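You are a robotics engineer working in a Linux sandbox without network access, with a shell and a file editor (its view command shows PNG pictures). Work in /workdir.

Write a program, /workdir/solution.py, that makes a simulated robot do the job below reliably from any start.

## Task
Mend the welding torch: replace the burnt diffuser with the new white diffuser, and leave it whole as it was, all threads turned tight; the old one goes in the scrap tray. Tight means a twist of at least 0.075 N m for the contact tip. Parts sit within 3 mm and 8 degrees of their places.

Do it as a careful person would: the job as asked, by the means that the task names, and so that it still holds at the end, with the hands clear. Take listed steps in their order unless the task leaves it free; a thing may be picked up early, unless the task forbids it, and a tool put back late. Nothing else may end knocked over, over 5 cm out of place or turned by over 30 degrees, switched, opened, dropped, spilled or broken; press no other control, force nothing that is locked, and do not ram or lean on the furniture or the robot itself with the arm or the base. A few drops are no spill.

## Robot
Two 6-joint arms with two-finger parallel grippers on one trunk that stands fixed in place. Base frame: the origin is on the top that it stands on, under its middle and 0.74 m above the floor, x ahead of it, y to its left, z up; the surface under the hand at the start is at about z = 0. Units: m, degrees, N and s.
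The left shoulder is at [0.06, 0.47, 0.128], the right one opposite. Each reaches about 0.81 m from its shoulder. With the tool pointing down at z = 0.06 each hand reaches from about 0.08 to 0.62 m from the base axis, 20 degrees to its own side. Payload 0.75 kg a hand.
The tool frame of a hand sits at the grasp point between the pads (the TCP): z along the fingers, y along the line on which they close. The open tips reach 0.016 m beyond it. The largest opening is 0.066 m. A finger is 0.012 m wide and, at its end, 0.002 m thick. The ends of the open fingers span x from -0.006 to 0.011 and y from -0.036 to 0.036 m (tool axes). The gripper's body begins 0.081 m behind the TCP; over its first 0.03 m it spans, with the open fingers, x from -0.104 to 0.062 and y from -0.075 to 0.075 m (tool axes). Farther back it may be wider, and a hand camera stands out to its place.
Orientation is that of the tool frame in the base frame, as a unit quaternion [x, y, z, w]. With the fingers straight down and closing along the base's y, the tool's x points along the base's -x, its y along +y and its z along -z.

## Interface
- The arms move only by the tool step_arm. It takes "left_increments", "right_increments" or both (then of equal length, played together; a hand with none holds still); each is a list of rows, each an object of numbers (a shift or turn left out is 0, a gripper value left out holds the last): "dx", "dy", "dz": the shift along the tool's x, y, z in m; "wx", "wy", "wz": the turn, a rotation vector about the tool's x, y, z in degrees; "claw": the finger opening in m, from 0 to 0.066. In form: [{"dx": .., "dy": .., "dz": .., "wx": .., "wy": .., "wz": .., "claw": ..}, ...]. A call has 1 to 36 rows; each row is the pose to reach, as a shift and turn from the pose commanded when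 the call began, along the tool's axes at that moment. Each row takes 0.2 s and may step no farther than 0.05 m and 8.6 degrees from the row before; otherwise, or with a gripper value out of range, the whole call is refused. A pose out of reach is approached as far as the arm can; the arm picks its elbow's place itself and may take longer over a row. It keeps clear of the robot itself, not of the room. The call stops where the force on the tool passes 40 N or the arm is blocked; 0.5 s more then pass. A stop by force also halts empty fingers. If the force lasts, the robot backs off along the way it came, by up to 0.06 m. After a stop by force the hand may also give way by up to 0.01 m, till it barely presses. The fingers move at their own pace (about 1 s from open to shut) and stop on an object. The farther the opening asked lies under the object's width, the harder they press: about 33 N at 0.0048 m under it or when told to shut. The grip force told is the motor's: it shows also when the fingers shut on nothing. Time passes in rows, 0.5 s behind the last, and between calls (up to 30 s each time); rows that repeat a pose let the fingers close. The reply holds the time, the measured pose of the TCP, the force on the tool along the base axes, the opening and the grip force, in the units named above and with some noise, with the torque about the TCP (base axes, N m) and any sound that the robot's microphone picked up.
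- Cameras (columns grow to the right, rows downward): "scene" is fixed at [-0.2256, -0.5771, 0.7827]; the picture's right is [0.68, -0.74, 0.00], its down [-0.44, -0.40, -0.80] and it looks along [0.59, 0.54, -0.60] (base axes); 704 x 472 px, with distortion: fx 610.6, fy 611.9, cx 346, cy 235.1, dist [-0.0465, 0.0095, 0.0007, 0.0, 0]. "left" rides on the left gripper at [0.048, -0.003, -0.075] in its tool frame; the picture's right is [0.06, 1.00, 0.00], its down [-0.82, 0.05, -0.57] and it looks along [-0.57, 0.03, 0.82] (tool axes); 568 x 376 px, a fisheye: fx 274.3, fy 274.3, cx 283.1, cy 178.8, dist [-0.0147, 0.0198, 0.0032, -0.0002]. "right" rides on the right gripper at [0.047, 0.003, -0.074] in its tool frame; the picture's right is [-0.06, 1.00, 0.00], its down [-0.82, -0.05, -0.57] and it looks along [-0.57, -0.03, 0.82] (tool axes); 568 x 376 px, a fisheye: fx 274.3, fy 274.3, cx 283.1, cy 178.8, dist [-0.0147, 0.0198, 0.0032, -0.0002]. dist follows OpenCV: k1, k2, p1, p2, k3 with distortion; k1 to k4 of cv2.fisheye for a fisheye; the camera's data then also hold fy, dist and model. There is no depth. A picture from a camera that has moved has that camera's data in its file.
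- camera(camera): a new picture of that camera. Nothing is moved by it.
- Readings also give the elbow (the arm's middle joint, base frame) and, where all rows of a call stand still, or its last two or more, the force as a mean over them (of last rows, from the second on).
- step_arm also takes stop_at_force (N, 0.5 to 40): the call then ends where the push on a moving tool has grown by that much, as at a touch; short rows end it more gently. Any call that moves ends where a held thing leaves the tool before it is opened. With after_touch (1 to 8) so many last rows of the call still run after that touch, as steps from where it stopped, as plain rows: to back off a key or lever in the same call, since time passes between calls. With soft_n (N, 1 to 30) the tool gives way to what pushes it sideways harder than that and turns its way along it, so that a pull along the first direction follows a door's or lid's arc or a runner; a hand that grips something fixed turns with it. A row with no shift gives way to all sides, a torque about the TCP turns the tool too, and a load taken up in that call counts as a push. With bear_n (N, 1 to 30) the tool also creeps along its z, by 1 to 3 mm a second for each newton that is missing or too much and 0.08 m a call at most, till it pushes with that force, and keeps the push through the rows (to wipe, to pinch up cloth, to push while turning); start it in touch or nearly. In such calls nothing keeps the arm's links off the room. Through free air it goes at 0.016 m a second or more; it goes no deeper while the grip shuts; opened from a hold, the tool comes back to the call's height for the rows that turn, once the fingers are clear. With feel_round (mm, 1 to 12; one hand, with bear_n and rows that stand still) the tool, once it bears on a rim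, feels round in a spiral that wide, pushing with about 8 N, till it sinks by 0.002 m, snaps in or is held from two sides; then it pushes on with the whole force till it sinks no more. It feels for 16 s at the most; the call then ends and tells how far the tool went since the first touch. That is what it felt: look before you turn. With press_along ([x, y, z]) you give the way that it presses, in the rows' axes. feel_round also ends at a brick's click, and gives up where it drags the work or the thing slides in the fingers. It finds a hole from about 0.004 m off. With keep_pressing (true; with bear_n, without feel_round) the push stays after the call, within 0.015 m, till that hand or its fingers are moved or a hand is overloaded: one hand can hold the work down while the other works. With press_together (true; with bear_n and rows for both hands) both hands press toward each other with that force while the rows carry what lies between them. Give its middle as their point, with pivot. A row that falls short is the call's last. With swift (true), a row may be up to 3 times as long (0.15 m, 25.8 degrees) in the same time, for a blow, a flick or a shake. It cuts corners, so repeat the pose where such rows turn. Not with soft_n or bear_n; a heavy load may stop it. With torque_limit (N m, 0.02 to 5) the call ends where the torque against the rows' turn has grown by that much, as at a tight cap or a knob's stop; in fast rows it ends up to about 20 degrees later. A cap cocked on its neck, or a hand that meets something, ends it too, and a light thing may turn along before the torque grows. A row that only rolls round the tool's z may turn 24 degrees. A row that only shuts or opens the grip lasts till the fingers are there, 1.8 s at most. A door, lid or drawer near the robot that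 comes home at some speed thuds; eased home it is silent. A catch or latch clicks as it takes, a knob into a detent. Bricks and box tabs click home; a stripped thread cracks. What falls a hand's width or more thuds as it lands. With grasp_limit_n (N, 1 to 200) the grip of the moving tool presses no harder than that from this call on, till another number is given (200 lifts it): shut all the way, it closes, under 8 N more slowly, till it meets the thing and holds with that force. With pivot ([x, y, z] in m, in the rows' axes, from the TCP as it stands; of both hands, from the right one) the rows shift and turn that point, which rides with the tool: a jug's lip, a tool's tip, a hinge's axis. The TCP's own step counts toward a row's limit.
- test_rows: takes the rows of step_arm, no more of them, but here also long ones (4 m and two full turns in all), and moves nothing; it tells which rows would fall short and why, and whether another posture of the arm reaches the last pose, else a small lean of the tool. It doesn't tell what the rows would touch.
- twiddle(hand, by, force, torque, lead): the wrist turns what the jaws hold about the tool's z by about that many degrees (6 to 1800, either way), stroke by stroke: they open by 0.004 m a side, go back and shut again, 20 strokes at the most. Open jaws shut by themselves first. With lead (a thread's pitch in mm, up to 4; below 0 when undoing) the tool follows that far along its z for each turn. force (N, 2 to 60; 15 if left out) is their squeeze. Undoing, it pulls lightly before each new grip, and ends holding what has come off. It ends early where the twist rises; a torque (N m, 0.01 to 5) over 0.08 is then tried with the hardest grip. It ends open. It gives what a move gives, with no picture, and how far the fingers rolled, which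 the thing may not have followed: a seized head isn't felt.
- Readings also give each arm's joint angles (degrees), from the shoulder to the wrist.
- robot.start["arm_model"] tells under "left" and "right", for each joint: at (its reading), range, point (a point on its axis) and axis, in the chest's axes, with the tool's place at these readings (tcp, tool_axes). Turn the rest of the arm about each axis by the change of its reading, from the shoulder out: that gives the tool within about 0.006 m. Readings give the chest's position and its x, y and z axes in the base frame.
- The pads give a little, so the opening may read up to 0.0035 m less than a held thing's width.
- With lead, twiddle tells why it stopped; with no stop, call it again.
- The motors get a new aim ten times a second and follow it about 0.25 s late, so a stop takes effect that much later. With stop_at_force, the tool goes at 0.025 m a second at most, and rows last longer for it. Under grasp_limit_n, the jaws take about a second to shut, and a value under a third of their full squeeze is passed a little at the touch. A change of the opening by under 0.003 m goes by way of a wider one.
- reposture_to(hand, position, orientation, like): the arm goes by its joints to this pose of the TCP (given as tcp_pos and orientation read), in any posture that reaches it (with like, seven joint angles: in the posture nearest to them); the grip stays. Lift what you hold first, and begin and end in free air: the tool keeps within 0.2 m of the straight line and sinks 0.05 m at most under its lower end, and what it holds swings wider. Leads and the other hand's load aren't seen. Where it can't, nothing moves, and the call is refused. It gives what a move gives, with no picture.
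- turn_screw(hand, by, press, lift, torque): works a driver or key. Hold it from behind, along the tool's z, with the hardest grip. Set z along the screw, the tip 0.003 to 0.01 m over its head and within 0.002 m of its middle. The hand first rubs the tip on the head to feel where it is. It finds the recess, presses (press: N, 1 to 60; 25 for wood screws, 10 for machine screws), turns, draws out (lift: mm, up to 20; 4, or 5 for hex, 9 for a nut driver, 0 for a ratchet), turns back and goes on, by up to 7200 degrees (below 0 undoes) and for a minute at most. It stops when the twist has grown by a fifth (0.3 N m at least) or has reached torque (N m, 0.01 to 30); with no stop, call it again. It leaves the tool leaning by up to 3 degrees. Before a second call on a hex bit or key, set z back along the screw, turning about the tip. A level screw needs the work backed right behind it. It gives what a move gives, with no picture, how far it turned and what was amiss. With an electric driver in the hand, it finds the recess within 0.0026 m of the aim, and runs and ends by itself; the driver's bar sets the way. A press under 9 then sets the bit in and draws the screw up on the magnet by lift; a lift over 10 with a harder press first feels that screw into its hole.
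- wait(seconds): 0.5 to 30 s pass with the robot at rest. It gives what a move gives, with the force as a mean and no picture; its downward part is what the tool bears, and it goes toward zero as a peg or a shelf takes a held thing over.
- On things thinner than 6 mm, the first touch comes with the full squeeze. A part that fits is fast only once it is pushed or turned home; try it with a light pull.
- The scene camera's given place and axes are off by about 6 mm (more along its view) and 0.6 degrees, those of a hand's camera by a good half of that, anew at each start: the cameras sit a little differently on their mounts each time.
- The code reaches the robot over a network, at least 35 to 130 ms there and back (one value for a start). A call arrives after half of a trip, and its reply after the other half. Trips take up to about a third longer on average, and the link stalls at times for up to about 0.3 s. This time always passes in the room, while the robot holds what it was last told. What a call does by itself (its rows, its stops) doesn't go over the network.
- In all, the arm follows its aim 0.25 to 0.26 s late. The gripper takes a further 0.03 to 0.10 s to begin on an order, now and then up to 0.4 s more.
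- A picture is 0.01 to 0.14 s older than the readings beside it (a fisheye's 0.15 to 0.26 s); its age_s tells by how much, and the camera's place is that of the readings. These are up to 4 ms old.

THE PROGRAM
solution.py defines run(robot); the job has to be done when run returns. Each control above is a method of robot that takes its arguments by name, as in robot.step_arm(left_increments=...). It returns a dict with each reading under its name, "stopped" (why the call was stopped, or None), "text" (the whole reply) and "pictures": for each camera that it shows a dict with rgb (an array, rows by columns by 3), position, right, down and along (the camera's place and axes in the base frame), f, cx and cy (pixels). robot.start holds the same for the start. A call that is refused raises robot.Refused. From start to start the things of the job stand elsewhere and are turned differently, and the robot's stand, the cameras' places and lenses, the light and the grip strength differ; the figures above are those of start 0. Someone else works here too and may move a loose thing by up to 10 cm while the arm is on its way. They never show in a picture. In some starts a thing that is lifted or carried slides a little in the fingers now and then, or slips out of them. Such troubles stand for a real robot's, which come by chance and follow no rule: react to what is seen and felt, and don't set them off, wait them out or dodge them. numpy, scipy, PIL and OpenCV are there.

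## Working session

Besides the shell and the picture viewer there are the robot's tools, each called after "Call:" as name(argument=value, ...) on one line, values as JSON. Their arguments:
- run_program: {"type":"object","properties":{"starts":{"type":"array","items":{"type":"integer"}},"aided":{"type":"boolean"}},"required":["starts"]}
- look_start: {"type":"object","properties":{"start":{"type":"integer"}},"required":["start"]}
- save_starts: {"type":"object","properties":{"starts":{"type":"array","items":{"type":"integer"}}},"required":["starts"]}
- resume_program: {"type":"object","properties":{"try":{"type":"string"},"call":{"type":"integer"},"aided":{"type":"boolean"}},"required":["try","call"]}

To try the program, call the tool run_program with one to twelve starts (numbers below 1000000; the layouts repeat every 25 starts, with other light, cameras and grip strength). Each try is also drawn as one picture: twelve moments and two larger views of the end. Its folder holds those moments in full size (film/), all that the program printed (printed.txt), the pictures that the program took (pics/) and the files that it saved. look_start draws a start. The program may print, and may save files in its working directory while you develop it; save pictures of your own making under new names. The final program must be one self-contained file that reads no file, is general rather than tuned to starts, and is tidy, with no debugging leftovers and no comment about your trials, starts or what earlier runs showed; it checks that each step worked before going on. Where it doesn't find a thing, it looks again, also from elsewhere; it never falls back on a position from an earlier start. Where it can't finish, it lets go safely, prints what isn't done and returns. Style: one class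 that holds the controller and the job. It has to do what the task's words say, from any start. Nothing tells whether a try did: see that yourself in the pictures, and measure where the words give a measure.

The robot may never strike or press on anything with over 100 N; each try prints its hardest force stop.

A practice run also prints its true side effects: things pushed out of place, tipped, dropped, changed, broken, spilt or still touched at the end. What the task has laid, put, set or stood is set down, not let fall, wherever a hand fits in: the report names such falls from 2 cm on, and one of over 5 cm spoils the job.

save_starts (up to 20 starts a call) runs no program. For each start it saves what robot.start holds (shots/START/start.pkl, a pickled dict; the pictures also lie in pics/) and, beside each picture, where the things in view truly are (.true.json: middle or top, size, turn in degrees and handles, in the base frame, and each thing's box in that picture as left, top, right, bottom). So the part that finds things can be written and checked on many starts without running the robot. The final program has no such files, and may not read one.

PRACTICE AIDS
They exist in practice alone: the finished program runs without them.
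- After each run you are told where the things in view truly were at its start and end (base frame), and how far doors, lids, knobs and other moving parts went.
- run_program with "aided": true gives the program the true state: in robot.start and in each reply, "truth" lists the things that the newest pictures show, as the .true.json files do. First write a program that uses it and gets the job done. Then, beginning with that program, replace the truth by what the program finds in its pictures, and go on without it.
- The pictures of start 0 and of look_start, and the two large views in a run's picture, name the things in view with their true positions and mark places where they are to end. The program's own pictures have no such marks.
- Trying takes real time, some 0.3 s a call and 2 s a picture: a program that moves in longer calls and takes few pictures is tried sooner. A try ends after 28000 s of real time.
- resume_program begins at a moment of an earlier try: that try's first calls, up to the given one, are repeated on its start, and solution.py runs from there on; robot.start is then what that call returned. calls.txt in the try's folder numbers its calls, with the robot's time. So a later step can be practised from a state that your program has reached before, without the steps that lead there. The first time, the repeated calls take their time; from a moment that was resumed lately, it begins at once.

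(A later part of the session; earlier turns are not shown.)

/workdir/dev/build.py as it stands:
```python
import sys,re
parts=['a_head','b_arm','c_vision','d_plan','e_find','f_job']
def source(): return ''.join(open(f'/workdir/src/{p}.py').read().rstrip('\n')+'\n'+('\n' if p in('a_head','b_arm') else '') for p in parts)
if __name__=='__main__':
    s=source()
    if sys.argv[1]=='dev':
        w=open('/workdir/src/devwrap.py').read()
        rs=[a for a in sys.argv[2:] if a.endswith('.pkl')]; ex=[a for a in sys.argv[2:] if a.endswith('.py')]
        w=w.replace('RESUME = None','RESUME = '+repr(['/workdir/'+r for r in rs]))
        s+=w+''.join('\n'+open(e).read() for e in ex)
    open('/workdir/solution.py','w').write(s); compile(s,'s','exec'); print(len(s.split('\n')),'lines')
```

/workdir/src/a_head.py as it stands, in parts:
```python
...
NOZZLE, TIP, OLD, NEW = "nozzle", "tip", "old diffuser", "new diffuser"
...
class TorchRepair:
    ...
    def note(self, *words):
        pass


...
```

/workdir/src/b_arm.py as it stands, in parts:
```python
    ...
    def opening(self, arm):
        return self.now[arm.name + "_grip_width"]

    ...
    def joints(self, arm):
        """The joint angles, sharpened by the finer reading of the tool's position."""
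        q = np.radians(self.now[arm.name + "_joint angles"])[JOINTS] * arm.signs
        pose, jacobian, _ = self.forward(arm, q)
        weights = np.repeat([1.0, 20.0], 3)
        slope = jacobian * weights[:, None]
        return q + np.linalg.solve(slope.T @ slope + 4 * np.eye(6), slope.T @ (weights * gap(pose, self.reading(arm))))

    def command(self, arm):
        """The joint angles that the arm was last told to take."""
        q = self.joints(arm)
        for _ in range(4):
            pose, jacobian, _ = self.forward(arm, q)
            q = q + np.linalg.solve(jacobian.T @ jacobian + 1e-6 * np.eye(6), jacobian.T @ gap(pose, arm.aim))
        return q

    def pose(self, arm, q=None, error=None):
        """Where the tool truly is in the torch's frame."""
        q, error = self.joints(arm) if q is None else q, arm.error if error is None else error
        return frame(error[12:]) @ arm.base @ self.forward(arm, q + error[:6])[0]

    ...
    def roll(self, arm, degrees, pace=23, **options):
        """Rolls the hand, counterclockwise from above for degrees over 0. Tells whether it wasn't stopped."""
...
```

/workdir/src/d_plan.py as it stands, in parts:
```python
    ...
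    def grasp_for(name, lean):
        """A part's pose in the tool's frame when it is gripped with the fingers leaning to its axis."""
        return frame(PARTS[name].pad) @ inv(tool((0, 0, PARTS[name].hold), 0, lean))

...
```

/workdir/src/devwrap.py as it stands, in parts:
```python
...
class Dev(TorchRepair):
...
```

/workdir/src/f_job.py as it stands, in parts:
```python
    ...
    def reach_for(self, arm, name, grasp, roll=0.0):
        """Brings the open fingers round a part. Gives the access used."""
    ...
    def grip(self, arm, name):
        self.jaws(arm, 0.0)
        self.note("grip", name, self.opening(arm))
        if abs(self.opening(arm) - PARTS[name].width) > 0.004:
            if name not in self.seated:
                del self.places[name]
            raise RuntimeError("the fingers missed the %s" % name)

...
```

```bash
cd /workdir; cut -c1-230 runs/014_start13/debug.txt | head -90
```

```text
[398 469s] RESUMED /workdir/runs/013_start13/state_nearly.pkl
[400 470s] on q5 112.2 tn -0.75 z 172.18 [-1.7, -7.2, -0.7] 0.2 0.014 [(0.137, -95.0, 0, [0.125, 0.149]), (0.163, 150.0, 0, [0.14, 0.185])]
[401 471s] on q5 110.19 tn -0.24 z 172.18 [-2.6, -10.1, -4.9] 0.0 0.014 [(0.137, -95.0, 0, [0.125, 0.149]), (0.163, 148.0, 0, [0.14, 0.185])]
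[402 472s] on q5 108.79 tn -0.34 z 172.19 [-2.0, -9.6, -4.3] 0.02 0.014 [(0.137, -95.0, 0, [0.125, 0.149]), (0.163, 147.0, 0, [0.14, 0.185])]
[403 473s] on q5 107.32 tn -0.37 z 172.17 [-3.8, -11.3, -3.8] 0.09 0.014 [(0.137, -95.0, 0, [0.125, 0.149]), (0.163, 145.0, 0, [0.14, 0.185])]
[404 474s] on q5 105.69 tn -0.24 z 172.18 [-0.6, -2.9, 0.7] 0.03 0.014 [(0.137, -95.0, 0, [0.125, 0.149]), (0.163, 143.0, 0, [0.14, 0.185])]
[405 474s] on q5 104.2 tn -0.25 z 172.19 [-0.3, -2.7, -0.1] 0.03 0.014 [(0.137, -95.0, 0, [0.125, 0.149]), (0.163, 142.0, 0, [0.14, 0.185])]
[406 475s] on q5 102.8 tn -0.35 z 172.09 [0.4, -1.6, 0.6] 0.04 0.014 [(0.137, -95.0, 0, [0.125, 0.149]), (0.163, 141.0, 0, [0.14, 0.185])]
[407 476s] on q5 101.32 tn -0.37 z 172.09 [-3.4, -8.7, -3.7] 0.04 0.014 [(0.137, -95.0, 0, [0.125, 0.149]), (0.163, 139.0, 0, [0.14, 0.185])]
[408 477s] on q5 100.78 tn -1.33 z 172.1 [-1.8, -6.9, -0.2] 0.24 0.014 [(0.137, -95.0, 0, [0.125, 0.149]), (0.163, 139.0, 0, [0.14, 0.185])]
[409 478s] on q5 99.51 tn -1.56 z 172.08 [-3.5, -9.5, -5.4] 0.34 0.0143 [(0.137, -95.0, 0, [0.125, 0.149]), (0.163, 139.0, 0, [0.14, 0.185])]
[410 479s] back q5 99.5 tn -0.55 z 172.18 [-2.9, -10.4, -4.1] 0.2 0.0143 [(0.137, -95.0, 0, [0.125, 0.149]), (0.163, 139.0, 0, [0.14, 0.185])]
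[411 480s] back q5 99.81 tn 0.14 z 172.08 [-4.6, -12.5, -3.4] 0.0 0.0143 [(0.137, -95.0, 0, [0.125, 0.149]), (0.163, 139.0, 0, [0.14, 0.185])]
[412 481s] back q5 100.31 tn 0.64 z 172.09 [2.7, 5.6, 9.5] -0.06 0.0143 [(0.137, -95.0, 0, [0.125, 0.149]), (0.163, 139.0, 0, [0.14, 0.185])]
[413 481s] back q5 101.29 tn 0.66 z 172.1 [-3.7, -9.3, -3.5] -0.16 0.014 [(0.137, -95.0, 0, [0.125, 0.149]), (0.163, 139.0, 0, [0.14, 0.185])]
[414 482s] back q5 102.38 tn 0.57 z 172.09 [1.0, 3.9, 5.0] -0.04 0.014 [(0.137, -95.0, 0, [0.125, 0.149]), (0.163, 140.0, 0, [0.14, 0.185])]
[415 483s] back q5 103.51 tn 0.44 z 172.1 [2.5, 6.7, 9.3] -0.06 0.014 [(0.137, -95.0, 0, [0.125, 0.149]), (0.163, 141.0, 0, [0.14, 0.185])]
[416 484s] back q5 104.88 tn 0.07 z 172.19 [-2.4, -6.8, 0.4] -0.02 0.014 [(0.137, -95.0, 0, [0.125, 0.149]), (0.163, 142.0, 0, [0.14, 0.185])]
[417 485s] back q5 105.58 tn 0.37 z 172.21 [-2.6, -6.3, 1.0] -0.05 0.014 [(0.137, -95.0, 0, [0.125, 0.149]), (0.163, 143.0, 0, [0.14, 0.185])]
[418 485s] back q5 106.71 tn 0.24 z 172.19 [2.4, 6.1, 9.3] -0.02 0.014 [(0.137, -95.0, 0, [0.125, 0.149]), (0.163, 144.0, 0, [0.14, 0.185])]
[419 486s] back q5 107.41 tn 0.54 z 172.18 [-4.3, -9.5, -10.1] -0.05 0.014 [(0.137, -95.0, 0, [0.125, 0.149]), (0.163, 145.0, 0, [0.14, 0.185])]
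[420 487s] back q5 108.68 tn 0.27 z 172.21 [-1.8, -4.7, -0.5] -0.05 0.014 [(0.137, -95.0, 0, [0.125, 0.149]), (0.163, 146.0, 0, [0.14, 0.185])]
[421 488s] back q5 109.48 tn 0.47 z 172.21 [-2.0, -5.4, -0.7] -0.05 0.014 [(0.137, -95.0, 0, [0.125, 0.149]), (0.163, 147.0, 0, [0.14, 0.185])]
[422 488s]   TEXT step_arm None ['right hand out of reach, approached as far as the arm can: row 4 (row 4: joint 6 at its end (1 is at the shoulder); short by 0.002 m and 14.0 degrees)']
[423 490s] far back q5 175.0 tn -0.11 z 172.39 [-0.1, -2.0, 6.9] 0.02 0.014 [(0.137, -95.0, 0, [0.125, 0.149]), (0.163, -148.0, 0, [0.14, 0.185])]
[424 491s] far on q5 82.0 tn -2.13 z 172.05 [2.9, 9.6, 10.5] 0.33 0.0158 [(0.137, -95.0, 0, [0.125, 0.149]), (0.163, 138.0, 0, [0.14, 0.185])]
[425 492s] on q5 79.68 tn -1.31 z 171.94 [-1.9, -0.7, 1.4] 0.32 0.016 [(0.137, -95.0, 0, [0.125, 0.149]), (0.163, 138.0, 0, [0.14, 0.185])]
[428 494s]   TEXT twiddle None ['fingers rolled: 112.0', 'strokes: 6']
[428 608s] twiddle q5 -50.31 tn -171.31 z 119.17 [0.9, 5.1, 1.5] 0.0 0.066 [(0.137, -139.0, 0, [0.125, 0.149]), (0.163, 138.0, 0, [0.14, 0.185])]
[428 608s] time_s: 608.2
left_tcp_pos: [0.2353, 0.4962, 0.2655]
left_orientation: [-0.034, 0.999, -0.026, 0.019]
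left_wrist_force: [-0.2, 0.1, 0.0]
left_mean force: [-0.01, -0.03, -0.1]
left_wrist_torque: [0.0, 0.05, 0.01]
left_grip_width: 0.0333
left_gripper_force: 0.0
left_joint angles: [-12.2, -35.0, 0.0, 114.1, 3.4, 99.3, -7.8]
left_elbow: [-0.0599, 0.4441, 0.4081]
right_tcp_pos: [0.2493, 0.0091, 0.118]
right_orientation: [-0.157, 0.988, 0.003, 0.002]
right_wrist_force: [0.9, 5.1, 1.5]
right_mean force: [1.19, 3.29, 2.29]
right_wrist_torque: [-0.14, 0.05, 0.0]
right_grip_width: 0.066
right_gripper_force: 0.0
right_joint angles: [68.5, 33.5, 0.0, 61.8, 0.0, 84.4, 50.3]
right_elbow: [0.139, -0.2697, 0.3451]
chest position: [0.0, 0.0001, 0.1279]
chest axes: [[1.0, 0.0, 0.0], [0.0, 1.0, 0.0], [0.0, 0.0, 1.0]]
fingers rolled: 112.0
strokes: 6
[429 608s] END cpu 1
```

```bash
cd /workdir; grep MARK runs/013_start13/debug.txt runs/013_start3/debug.txt; cat > dev/e11.py <<'E'
def go_on(self):
    arm = self.turner
    def show(tag):
        t = [(x["centre"], x["yaw"], x["tilt"]) for x in self.truth if x["name"] in ("contact tip", "burnt diffuser")]
        self.note(tag, "q5", round(np.degrees(self.joints(arm)[5]), 2), "tn", np.degrees(self.command(arm) - self.joints(arm))[5].round(2), "z", round(self.pose(arm)[2, 3] * 1e3, 2),
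                  self.now[arm.name + "_wrist_torque"][2], self.opening(arm), t)
    access = self.reach_for(arm, TIP, self.grasp_for(TIP, 0), np.radians(-120))
    self.grip(arm, TIP); show("grip")
    def until(limit, n, step=1.5):
        for k in range(n):
            self.roll(arm, -step, pace=1); show("on")
            if self.now[arm.name + "_wrist_torque"][2] > limit: break
    for k in range(14):
        self.roll(arm, 1.0, pace=1); show("undo")
    self.roll(arm, 200); show("far back")
    self.roll(arm, -110); show("far on")
    until(0.3, 60, 3)
    for k in range(12):
        self.roll(arm, 1.0, pace=1); show("undo")
Dev.go_on = go_on
E
python3 dev/build.py dev runs/013_start13/state_unscrew.pkl dev/e11.py
```

```text
runs/013_start13/debug.txt:[47 105s] MARK surveyed call 47 cpu 14
runs/013_start13/debug.txt:[47 105s] MARK nozzle call 47 cpu 14
runs/013_start13/debug.txt:[99 153s] MARK unscrew call 99 cpu 18
runs/013_start13/debug.txt:[175 245s] MARK old call 175 cpu 19
runs/013_start13/debug.txt:[209 282s] MARK new call 209 cpu 20
runs/013_start13/debug.txt:[256 324s] MARK screw call 256 cpu 23
runs/013_start13/debug.txt:[336 393s] MARK inserted call 336 cpu 25
runs/013_start13/debug.txt:[398 469s] MARK nearly call 398 cpu 25
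runs/013_start13/debug.txt:[400 470s] MARK tight call 400 cpu 25
runs/013_start3/debug.txt:[23 49s] MARK surveyed call 23 cpu 6
runs/013_start3/debug.txt:[23 49s] MARK nozzle call 23 cpu 6
runs/013_start3/debug.txt:[71 103s] MARK unscrew call 71 cpu 10
runs/013_start3/debug.txt:[147 198s] MARK old call 147 cpu 11
runs/013_start3/debug.txt:[189 244s] MARK new call 189 cpu 14
runs/013_start3/debug.txt:[229 290s] MARK screw call 229 cpu 17
runs/013_start3/debug.txt:[249 313s] MARK inserted call 249 cpu 18
runs/013_start3/debug.txt:[312 391s] MARK nearly call 312 cpu 18
runs/013_start3/debug.txt:[326 408s] MARK tight call 326 cpu 18
1332 lines
```

```bash
cd /workdir && ls && ls src dev runs && cat dev/e11.py && wc -l src/*.py
```

```text
dev
pics
runs
shots
solution.py
src
start0
v
dev:
ba0.py
base.py
build.py
cal0.pkl
cal1.pkl
cam.py
e1.py
e10.py
e11.py
e2.py
e3.py
e4.py
e5.py
e6.py
e7.py
e8.py
e9.py
finger.pkl
fingerba.py
fit0.py
kfit.py
kin.py
lib.py
mock.py
mont.py
side.py
t1.py

runs:
003_start0
004_start18
004_start7
004_start9
005_start0
005_start20
005_start23
005_start6
006_start20
007_start20
007_start23
007_start6
008_start20
008_start6
009_start20
010_start20
010_start6
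011_start1
011_start13
011_start20
011_start21
012_start13
013_start12
013_start13
013_start3
013_start4
013_start7
013_start9
014_start13

src:
a_head.py
b_arm.py
c_vision.py
core0.py
core1.py
d_plan.py
devwrap.py
e_find.py
f_job.py
z_tail.py
def go_on(self):
    arm = self.turner
    def show(tag):
        t = [(x["centre"], x["yaw"], x["tilt"]) for x in self.truth if x["name"] in ("contact tip", "burnt diffuser")]
        self.note(tag, "q5", round(np.degrees(self.joints(arm)[5]), 2), "tn", np.degrees(self.command(arm) - self.joints(arm))[5].round(2), "z", round(self.pose(arm)[2, 3] * 1e3, 2),
                  self.now[arm.name + "_wrist_torque"][2], self.opening(arm), t)
    access = self.reach_for(arm, TIP, self.grasp_for(TIP, 0), np.radians(-120))
    self.grip(arm, TIP); show("grip")
    def until(limit, n, step=1.5):
        for k in range(n):
            self.roll(arm, -step, pace=1); show("on")
            if self.now[arm.name + "_wrist_torque"][2] > limit: break
    for k in range(14):
        self.roll(arm, 1.0, pace=1); show("undo")
    self.roll(arm, 200); show("far back")
    self.roll(arm, -110); show("far on")
    until(0.3, 60, 3)
    for k in range(12):
        self.roll(arm, 1.0, pace=1); show("undo")
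Dev.go_on = go_on
  203 src/a_head.py
  265 src/b_arm.py
  211 src/c_vision.py
  201 src/core0.py
   70 src/core1.py
  108 src/d_plan.py
  100 src/devwrap.py
  179 src/e_find.py
  244 src/f_job.py
    4 src/z_tail.py
 1585 total
```

Call:
resume_program(try="runs/013_start13", call=99, aided=true)

```text
start 13: the program ran to its end; ended at 267 s after 107 calls; force stops 0; side effects: torch tip is still touched; picture: runs/015_start13/film.png
truly, at the start (base frame, m): white diffuser middle [0.349, 0.047, 0.012], turned -129.0 degrees; contact tip middle [0.26, 0.0, 0.163], turned -90.0 degrees; gas nozzle middle [0.26, 0.0, 0.145], turned -90.0 degrees; torch scrap top [0.21, -0.24, 0.004], turned -90.0 degrees; scrap tray middle [0.21, -0.24, 0.015], turned -90.0 degrees; torch leaflet middle [0.506, 0.097, 0.133], turned -90.0 degrees
truly, at the end (base frame, m): white diffuser middle [0.349, 0.047, 0.012], turned -129.0 degrees; contact tip middle [0.26, 0.0, 0.163], turned -128.0 degrees; gas nozzle middle [0.14, -0.024, 0.042], turned -83.0 degrees; burnt diffuser middle [0.261, 0.001, 0.137], turned -90.0 degrees; torch scrap top [0.21, -0.24, 0.004], turned -90.0 degrees; torch leaflet middle [0.506, 0.097, 0.133], turned -90.0 degrees; scrap tray middle [0.21, -0.24, 0.015], turned -90.0 degrees
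```

```bash
cd /workdir && cut -c1-220 runs/015_start13/debug.txt | head -120
```

```text
[99 153s] RESUMED /workdir/runs/013_start13/state_unscrew.pkl
[99 153s] travel right 0 0 0.76 [ -68.   35.   41.    1.  102. -127.]
[102 159s] refine right 218 233 [ 0.06  0.09 -0.02] [ 0.9 -0.1 -2.4]
[102 159s] LOOK 0 right True tcp [  0.1   2.9 219.6] err [ 1.6  0.7 -0.5 -1.   2.3 -0.9]
[102 159s]    settle [-0.09 -0.03 -0.06] [-0.11 -2.91 -2.63]
[103 160s]    settle [ 1.01 -0.49  0.1 ] [-0.22 -1.54  8.48]
[104 161s]    settle [-0.07 -0.04  0.12] [ 0.2  -0.11  1.3 ]
[105 162s]    feed [12.  10.6 33.   0. ] [0.3 1.4] [4.4, 14.1, 3.7]
[106 162s]    feed [12.  12.4 20.7  0. ] [-0.4  1.7] [6.0, 13.7, 3.7]
[107 163s]    feed [12.  10.3 10.3  0. ] [-0.5 -0.4] [0.9, 4.9, 0.2]
[108 164s]    feed [10.3 11.5 -1.2  0. ] [-0.   0.6] [2.8, 8.7, 3.1]
[110 165s] refine right 202 222 [-0.04 -0.03 -0.  ] [ 0.3 -0.5  0.3]
[110 165s] LOOK 1 right True tcp [  0.3  -0.3 169.9] err [ 1.6  0.7 -0.6 -1.   2.3 -0.9]
[110 165s]    settle [ 0.05 -0.28  0.2 ] [-0.21  0.27  2.07]
[111 166s]    settle [ 0.18 -0.33  0.18] [0.02 0.83 1.96]
[112 167s]    settle [-0.06 -0.45 -0.17] [0.62 0.05 1.15]
[113 168s] grip tip 0.014
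[113 168s] grip q5 -126.58 tn 0.11 z 171.02 0.01 0.014 [([0.26, 0.0, 0.163], -90.0, 0), ([0.261, 0.001, 0.137], -90.0, 0)]
[114 169s] undo q5 -126.39 tn 0.92 z 171.03 -0.17 0.014 [([0.26, 0.0, 0.163], -90.0, 0), ([0.261, 0.001, 0.137], -90.0, 0)]
[115 170s] undo q5 -124.88 tn 0.42 z 171.0 -0.01 0.014 [([0.26, 0.0, 0.163], -88.0, 0), ([0.261, 0.001, 0.137], -90.0, 0)]
[116 170s] undo q5 -124.01 tn 0.54 z 171.02 0.0 0.014 [([0.26, 0.0, 0.163], -87.0, 0), ([0.261, 0.001, 0.137], -90.0, 0)]
[117 171s] undo q5 -122.89 tn 0.43 z 171.09 0.0 0.014 [([0.26, 0.0, 0.163], -86.0, 0), ([0.261, 0.001, 0.137], -90.0, 0)]
[118 172s] undo q5 -122.1 tn 0.63 z 171.1 -0.05 0.014 [([0.26, 0.0, 0.163], -86.0, 0), ([0.261, 0.001, 0.137], -90.0, 0)]
[119 172s] undo q5 -120.98 tn 0.52 z 171.09 -0.05 0.014 [([0.26, 0.0, 0.163], -84.0, 0), ([0.261, 0.001, 0.137], -90.0, 0)]
[120 173s] undo q5 -119.59 tn 0.12 z 171.09 -0.04 0.014 [([0.26, 0.0, 0.163], -83.0, 0), ([0.261, 0.001, 0.137], -90.0, 0)]
[121 174s] undo q5 -118.81 tn 0.35 z 171.09 -0.05 0.014 [([0.26, 0.0, 0.163], -82.0, 0), ([0.261, 0.001, 0.137], -90.0, 0)]
[122 175s] undo q5 -117.82 tn 0.35 z 171.1 -0.01 0.014 [([0.26, 0.0, 0.163], -81.0, 0), ([0.261, 0.001, 0.137], -90.0, 0)]
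[123 176s] undo q5 -117.0 tn 0.54 z 171.1 -0.06 0.014 [([0.26, 0.0, 0.163], -81.0, 0), ([0.261, 0.001, 0.137], -90.0, 0)]
[124 176s] undo q5 -115.71 tn 0.24 z 171.1 -0.03 0.014 [([0.26, 0.0, 0.163], -79.0, 0), ([0.261, 0.001, 0.137], -90.0, 0)]
[125 177s] undo q5 -115.1 tn 0.64 z 171.11 -0.05 0.014 [([0.26, 0.0, 0.163], -79.0, 0), ([0.261, 0.001, 0.137], -90.0, 0)]
[126 178s] undo q5 -114.0 tn 0.53 z 171.1 -0.01 0.014 [([0.26, 0.0, 0.163], -77.0, 0), ([0.261, 0.001, 0.137], -90.0, 0)]
[127 179s] undo q5 -112.71 tn 0.24 z 171.09 -0.03 0.014 [([0.26, 0.0, 0.163], -76.0, 0), ([0.261, 0.001, 0.137], -90.0, 0)]
[129 182s] far back q5 86.79 tn 0.72 z 171.89 0.0 0.014 [([0.26, 0.0, 0.163], 123.0, 0), ([0.261, 0.001, 0.137], -90.0, 0)]
[130 183s] far on q5 -21.5 tn -0.96 z 171.57 -0.01 0.014 [([0.26, 0.0, 0.163], 15.0, 0), ([0.261, 0.001, 0.137], -90.0, 0)]
[131 185s] on q5 -25.07 tn -0.39 z 171.56 0.04 0.014 [([0.26, 0.0, 0.163], 12.0, 0), ([0.261, 0.001, 0.137], -90.0, 0)]
[132 186s] on q5 -28.19 tn -0.27 z 171.5 0.04 0.014 [([0.26, 0.0, 0.163], 8.0, 0), ([0.261, 0.001, 0.137], -90.0, 0)]
[133 187s] on q5 -31.08 tn -0.39 z 171.49 0.05 0.014 [([0.26, 0.0, 0.163], 6.0, 0), ([0.261, 0.001, 0.137], -90.0, 0)]
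[134 188s] on q5 -34.49 tn 0.03 z 171.47 0.05 0.014 [([0.26, 0.0, 0.163], 2.0, 0), ([0.261, 0.001, 0.137], -90.0, 0)]
[135 189s] on q5 -36.89 tn -0.57 z 171.46 0.02 0.014 [([0.26, 0.0, 0.163], 0.0, 0), ([0.261, 0.001, 0.137], -90.0, 0)]
[136 190s] on q5 -40.2 tn -0.27 z 171.47 0.02 0.014 [([0.26, 0.0, 0.163], -4.0, 0), ([0.261, 0.001, 0.137], -90.0, 0)]
[137 192s] on q5 -43.39 tn -0.07 z 171.47 0.05 0.014 [([0.26, 0.0, 0.163], -7.0, 0), ([0.261, 0.001, 0.137], -90.0, 0)]
[138 193s] on q5 -45.88 tn -0.58 z 171.47 0.07 0.014 [([0.26, 0.0, 0.163], -9.0, 0), ([0.261, 0.001, 0.137], -90.0, 0)]
[139 194s] on q5 -48.99 tn -0.47 z 171.5 0.05 0.014 [([0.26, 0.0, 0.163], -12.0, 0), ([0.261, 0.001, 0.137], -90.0, 0)]
[140 195s] on q5 -52.1 tn -0.37 z 171.48 0.07 0.014 [([0.26, 0.0, 0.163], -16.0, 0), ([0.261, 0.001, 0.137], -90.0, 0)]
[141 196s] on q5 -55.09 tn -0.37 z 171.47 0.03 0.014 [([0.26, 0.0, 0.163], -19.0, 0), ([0.261, 0.001, 0.137], -90.0, 0)]
[142 198s] on q5 -58.3 tn -0.16 z 171.47 0.01 0.014 [([0.26, 0.0, 0.163], -22.0, 0), ([0.261, 0.001, 0.137], -90.0, 0)]
[143 199s] on q5 -61.09 tn -0.37 z 171.47 0.04 0.014 [([0.26, 0.0, 0.163], -25.0, 0), ([0.261, 0.001, 0.137], -90.0, 0)]
[144 200s] on q5 -64.01 tn -0.45 z 171.47 0.04 0.014 [([0.26, 0.0, 0.163], -27.0, 0), ([0.261, 0.001, 0.137], -90.0, 0)]
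[145 201s] on q5 -67.37 tn -0.09 z 171.46 0.06 0.014 [([0.26, 0.0, 0.163], -31.0, 0), ([0.261, 0.001, 0.137], -90.0, 0)]
[146 202s] on q5 -69.9 tn -0.56 z 171.37 0.02 0.014 [([0.26, 0.0, 0.163], -33.0, 0), ([0.261, 0.001, 0.137], -90.0, 0)]
[147 204s] on q5 -73.1 tn -0.36 z 171.37 0.02 0.014 [([0.26, 0.0, 0.163], -37.0, 0), ([0.261, 0.001, 0.137], -90.0, 0)]
[148 205s] on q5 -76.1 tn -0.36 z 171.37 0.04 0.014 [([0.26, 0.0, 0.163], -40.0, 0), ([0.261, 0.001, 0.137], -90.0, 0)]
[149 206s] on q5 -79.02 tn -0.45 z 171.38 0.02 0.014 [([0.26, 0.0, 0.163], -43.0, 0), ([0.261, 0.001, 0.137], -90.0, 0)]
[150 207s] on q5 -82.4 tn -0.06 z 171.36 0.01 0.014 [([0.26, 0.0, 0.163], -46.0, 0), ([0.261, 0.001, 0.137], -90.0, 0)]
[151 208s] on q5 -84.99 tn -0.47 z 171.38 0.06 0.014 [([0.26, 0.0, 0.163], -49.0, 0), ([0.261, 0.001, 0.137], -90.0, 0)]
[152 210s] on q5 -88.21 tn -0.26 z 171.39 0.04 0.014 [([0.26, 0.0, 0.163], -52.0, 0), ([0.261, 0.001, 0.137], -90.0, 0)]
[153 211s] on q5 -91.01 tn -0.45 z 171.37 0.06 0.014 [([0.26, 0.0, 0.163], -54.0, 0), ([0.261, 0.001, 0.137], -90.0, 0)]
[154 212s] on q5 -94.12 tn -0.35 z 171.37 0.06 0.014 [([0.26, 0.0, 0.163], -58.0, 0), ([0.261, 0.001, 0.137], -90.0, 0)]
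[155 213s] on q5 -97.01 tn -0.46 z 171.37 0.04 0.014 [([0.26, 0.0, 0.163], -60.0, 0), ([0.261, 0.001, 0.137], -90.0, 0)]
[156 214s] on q5 -100.21 tn -0.25 z 171.39 0.05 0.014 [([0.26, 0.0, 0.163], -64.0, 0), ([0.261, 0.001, 0.137], -90.0, 0)]
[157 216s] on q5 -103.1 tn -0.37 z 171.4 0.02 0.014 [([0.26, 0.0, 0.163], -67.0, 0), ([0.261, 0.001, 0.137], -90.0, 0)]
[158 217s] on q5 -106.32 tn -0.15 z 171.27 0.03 0.014 [([0.26, 0.0, 0.163], -70.0, 0), ([0.261, 0.001, 0.137], -90.0, 0)]
[159 218s] on q5 -109.11 tn -0.35 z 171.3 0.04 0.014 [([0.26, 0.0, 0.163], -72.0, 0), ([0.261, 0.001, 0.137], -90.0, 0)]
[160 219s] on q5 -112.21 tn -0.26 z 171.28 0.05 0.014 [([0.26, 0.0, 0.163], -76.0, 0), ([0.261, 0.001, 0.137], -90.0, 0)]
[161 220s] on q5 -115.11 tn -0.36 z 171.3 0.02 0.014 [([0.26, 0.0, 0.163], -78.0, 0), ([0.261, 0.001, 0.137], -90.0, 0)]
[162 221s] on q5 -118.0 tn -0.47 z 171.29 0.05 0.014 [([0.26, 0.0, 0.163], -81.0, 0), ([0.261, 0.001, 0.137], -90.0, 0)]
[163 222s] on q5 -121.2 tn -0.27 z 171.3 0.04 0.014 [([0.26, 0.0, 0.163], -85.0, 0), ([0.261, 0.001, 0.137], -90.0, 0)]
[164 224s] on q5 -124.4 tn -0.06 z 171.31 0.02 0.014 [([0.26, 0.0, 0.163], -88.0, 0), ([0.261, 0.001, 0.137], -90.0, 0)]
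[165 225s] on q5 -127.1 tn -0.37 z 171.28 0.09 0.014 [([0.26, 0.0, 0.163], -90.0, 0), ([0.261, 0.001, 0.137], -90.0, 0)]
[166 226s] on q5 -130.2 tn -0.27 z 171.27 0.05 0.014 [([0.26, 0.0, 0.163], -93.0, 0), ([0.261, 0.001, 0.137], -90.0, 0)]
[167 227s] on q5 -133.41 tn -0.06 z 171.28 0.04 0.014 [([0.26, 0.0, 0.163], -97.0, 0), ([0.261, 0.001, 0.137], -90.0, 0)]
[168 228s] on q5 -135.99 tn -0.48 z 171.28 0.03 0.014 [([0.26, 0.0, 0.163], -99.0, 0), ([0.261, 0.001, 0.137], -90.0, 0)]
[169 230s] on q5 -139.32 tn -0.15 z 171.28 0.04 0.014 [([0.26, 0.0, 0.163], -103.0, 0), ([0.261, 0.001, 0.137], -90.0, 0)]
[170 231s] on q5 -142.1 tn -0.37 z 171.28 0.08 0.014 [([0.26, 0.0, 0.163], -105.0, 0), ([0.261, 0.001, 0.137], -90.0, 0)]
[171 232s] on q5 -145.2 tn -0.27 z 171.19 0.06 0.014 [([0.26, 0.0, 0.163], -108.0, 0), ([0.261, 0.001, 0.137], -90.0, 0)]
[172 233s] on q5 -148.09 tn -0.38 z 171.18 0.01 0.014 [([0.26, 0.0, 0.163], -111.0, 0), ([0.261, 0.001, 0.137], -90.0, 0)]
[173 234s] on q5 -151.01 tn -0.46 z 171.18 0.11 0.014 [([0.26, 0.0, 0.163], -114.0, 0), ([0.261, 0.001, 0.137], -90.0, 0)]
[174 236s] on q5 -153.91 tn -0.56 z 171.2 0.03 0.014 [([0.26, 0.0, 0.163], -117.0, 0), ([0.261, 0.001, 0.137], -90.0, 0)]
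[175 237s] on q5 -157.38 tn -0.1 z 171.2 0.03 0.014 [([0.26, 0.0, 0.163], -121.0, 0), ([0.261, 0.001, 0.137], -90.0, 0)]
[176 238s] on q5 -160.3 tn -0.17 z 171.21 0.04 0.014 [([0.26, 0.0, 0.163], -124.0, 0), ([0.261, 0.001, 0.137], -90.0, 0)]
[177 239s] on q5 -163.4 tn -0.08 z 171.21 0.06 0.014 [([0.26, 0.0, 0.163], -127.0, 0), ([0.261, 0.001, 0.137], -90.0, 0)]
[178 240s] on q5 -165.82 tn -0.66 z 171.22 0.01 0.014 [([0.26, 0.0, 0.163], -129.0, 0), ([0.261, 0.001, 0.137], -90.0, 0)]
[179 241s] on q5 -169.0 tn -0.48 z 171.21 0.03 0.014 [([0.26, 0.0, 0.163], -132.0, 0), ([0.261, 0.001, 0.137], -90.0, 0)]
[180 242s] on q5 -172.19 tn -0.29 z 171.2 0.04 0.014 [([0.26, 0.0, 0.163], -135.0, 0), ([0.261, 0.001, 0.137], -90.0, 0)]
[181 244s] on q5 -175.22 tn -0.26 z 171.2 0.05 0.014 [([0.26, 0.0, 0.163], -138.0, 0), ([0.261, 0.001, 0.137], -90.0, 0)]
[182 244s]   TEXT step_arm None ['right hand out of reach, approached as far as the arm can: row 3 (row 3: joint 6 at its end (1 is at the shoulder); short by 0.003 m and 3.0 degrees)']
[183 246s] on q5 -175.21 tn -0.03 z 171.11 -0.02 0.014 [([0.26, 0.0, 0.163], -139.0, 0), ([0.261, 0.001, 0.137], -90.0, 0)]
[184 246s]   TEXT step_arm None ['right hand out of reach, approached as far as the arm can: row 3 (row 3: joint 6 at its end (1 is at the shoulder); short by 0.003 m and 3.0 degrees)']
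[185 248s] on q5 -175.31 tn 0.08 z 171.11 -0.04 0.014 [([0.26, 0.0, 0.163], -139.0, 0), ([0.261, 0.001, 0.137], -90.0, 0)]
[186 249s] on q5 -175.31 tn -2.92 z 171.04 0.04 0.014 [([0.26, 0.0, 0.163], -139.0, 0), ([0.261, 0.001, 0.137], -90.0, 0)]
[187 250s] on q5 -175.29 tn -5.93 z 171.07 0.0 0.014 [([0.26, 0.0, 0.163], -139.0, 0), ([0.261, 0.001, 0.137], -90.0, 0)]
[188 251s] on q5 -175.27 tn -8.96 z 171.01 -0.01 0.0143 [([0.26, 0.0, 0.163], -139.0, 0), ([0.261, 0.001, 0.137], -90.0, 0)]
[189 252s] on q5 -175.21 tn -12.02 z 170.92 0.02 0.0143 [([0.26, 0.0, 0.163], -139.0, 0), ([0.261, 0.001, 0.137], -90.0, 0)]
[190 252s]   TEXT step_arm None ['right hand out of reach, approached as far as the arm can: row 3 (row 3: joint 6 at its end (1 is at the shoulder); short by 0.003 m and 3.0 degrees)']
[191 254s] on q5 -175.28 tn 0.12 z 170.95 0.0 0.0143 [([0.26, 0.0, 0.163], -139.0, 0), ([0.261, 0.001, 0.137], -90.0, 0)]
[192 255s] on q5 -175.31 tn -2.86 z 170.88 0.01 0.0143 [([0.26, 0.0, 0.163], -139.0, 0), ([0.261, 0.001, 0.137], -90.0, 0)]
[193 255s]   TEXT step_arm None ['right hand out of reach, approached as far as the arm can: row 3 (row 3: joint 6 at its end (1 is at the shoulder); short by 0.003 m and 3.0 degrees)']
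[194 257s] on q5 -175.1 tn -0.02 z 170.8 0.01 0.0145 [([0.26, 0.0, 0.163], -139.0, 0), ([0.261, 0.001, 0.137], -90.0, 0)]
[195 258s] undo q5 -174.4 tn 0.28 z 170.8 -0.03 0.0145 [([0.26, 0.0, 0.163], -139.0, 0), ([0.261, 0.001, 0.137], -90.0, 0)]
[196 259s] undo q5 -173.41 tn 0.3 z 170.79 -0.06 0.0145 [([0.26, 0.0, 0.163], -138.0, 0), ([0.261, 0.001, 0.137], -90.0, 0)]
[197 260s] undo q5 -172.48 tn 0.36 z 170.8 -0.08 0.0145 [([0.26, 0.0, 0.163], -137.0, 0), ([0.261, 0.001, 0.137], -90.0, 0)]
[198 260s] undo q5 -171.42 tn 0.31 z 170.82 -0.03 0.0145 [([0.26, 0.0, 0.163], -136.0, 0), ([0.261, 0.001, 0.137], -90.0, 0)]
[199 261s] undo q5 -170.39 tn 0.28 z 170.79 -0.06 0.0145 [([0.26, 0.0, 0.163], -135.0, 0), ([0.261, 0.001, 0.137], -90.0, 0)]
[200 262s] undo q5 -169.59 tn 0.47 z 170.82 -0.06 0.0145 [([0.26, 0.0, 0.163], -134.0, 0), ([0.261, 0.001, 0.137], -90.0, 0)]
[201 263s] undo q5 -168.61 tn 0.49 z 170.82 -0.04 0.0145 [([0.26, 0.0, 0.163], -133.0, 0), ([0.261, 0.001, 0.137], -90.0, 0)]
[202 263s] undo q5 -167.49 tn 0.37 z 170.81 -0.03 0.0145 [([0.26, 0.0, 0.163], -132.0, 0), ([0.261, 0.001, 0.137], -90.0, 0)]
[203 264s] undo q5 -166.43 tn 0.31 z 170.81 -0.04 0.0145 [([0.26, 0.0, 0.163], -130.0, 0), ([0.261, 0.001, 0.137], -90.0, 0)]
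[204 265s] undo q5 -165.69 tn 0.58 z 170.81 -0.04 0.0145 [([0.26, 0.0, 0.163], -130.0, 0), ([0.261, 0.001, 0.137], -90.0, 0)]
[205 266s] undo q5 -164.6 tn 0.49 z 170.8 -0.05 0.0145 [([0.26, 0.0, 0.163], -129.0, 0), ([0.261, 0.001, 0.137], -90.0, 0)]
[206 266s] undo q5 -164.1 tn 0.99 z 170.8 -0.17 0.0145 [([0.26, 0.0, 0.163], -128.0, 0), ([0.261, 0.001, 0.137], -90.0, 0)]
[206 266s] END cpu 1
```

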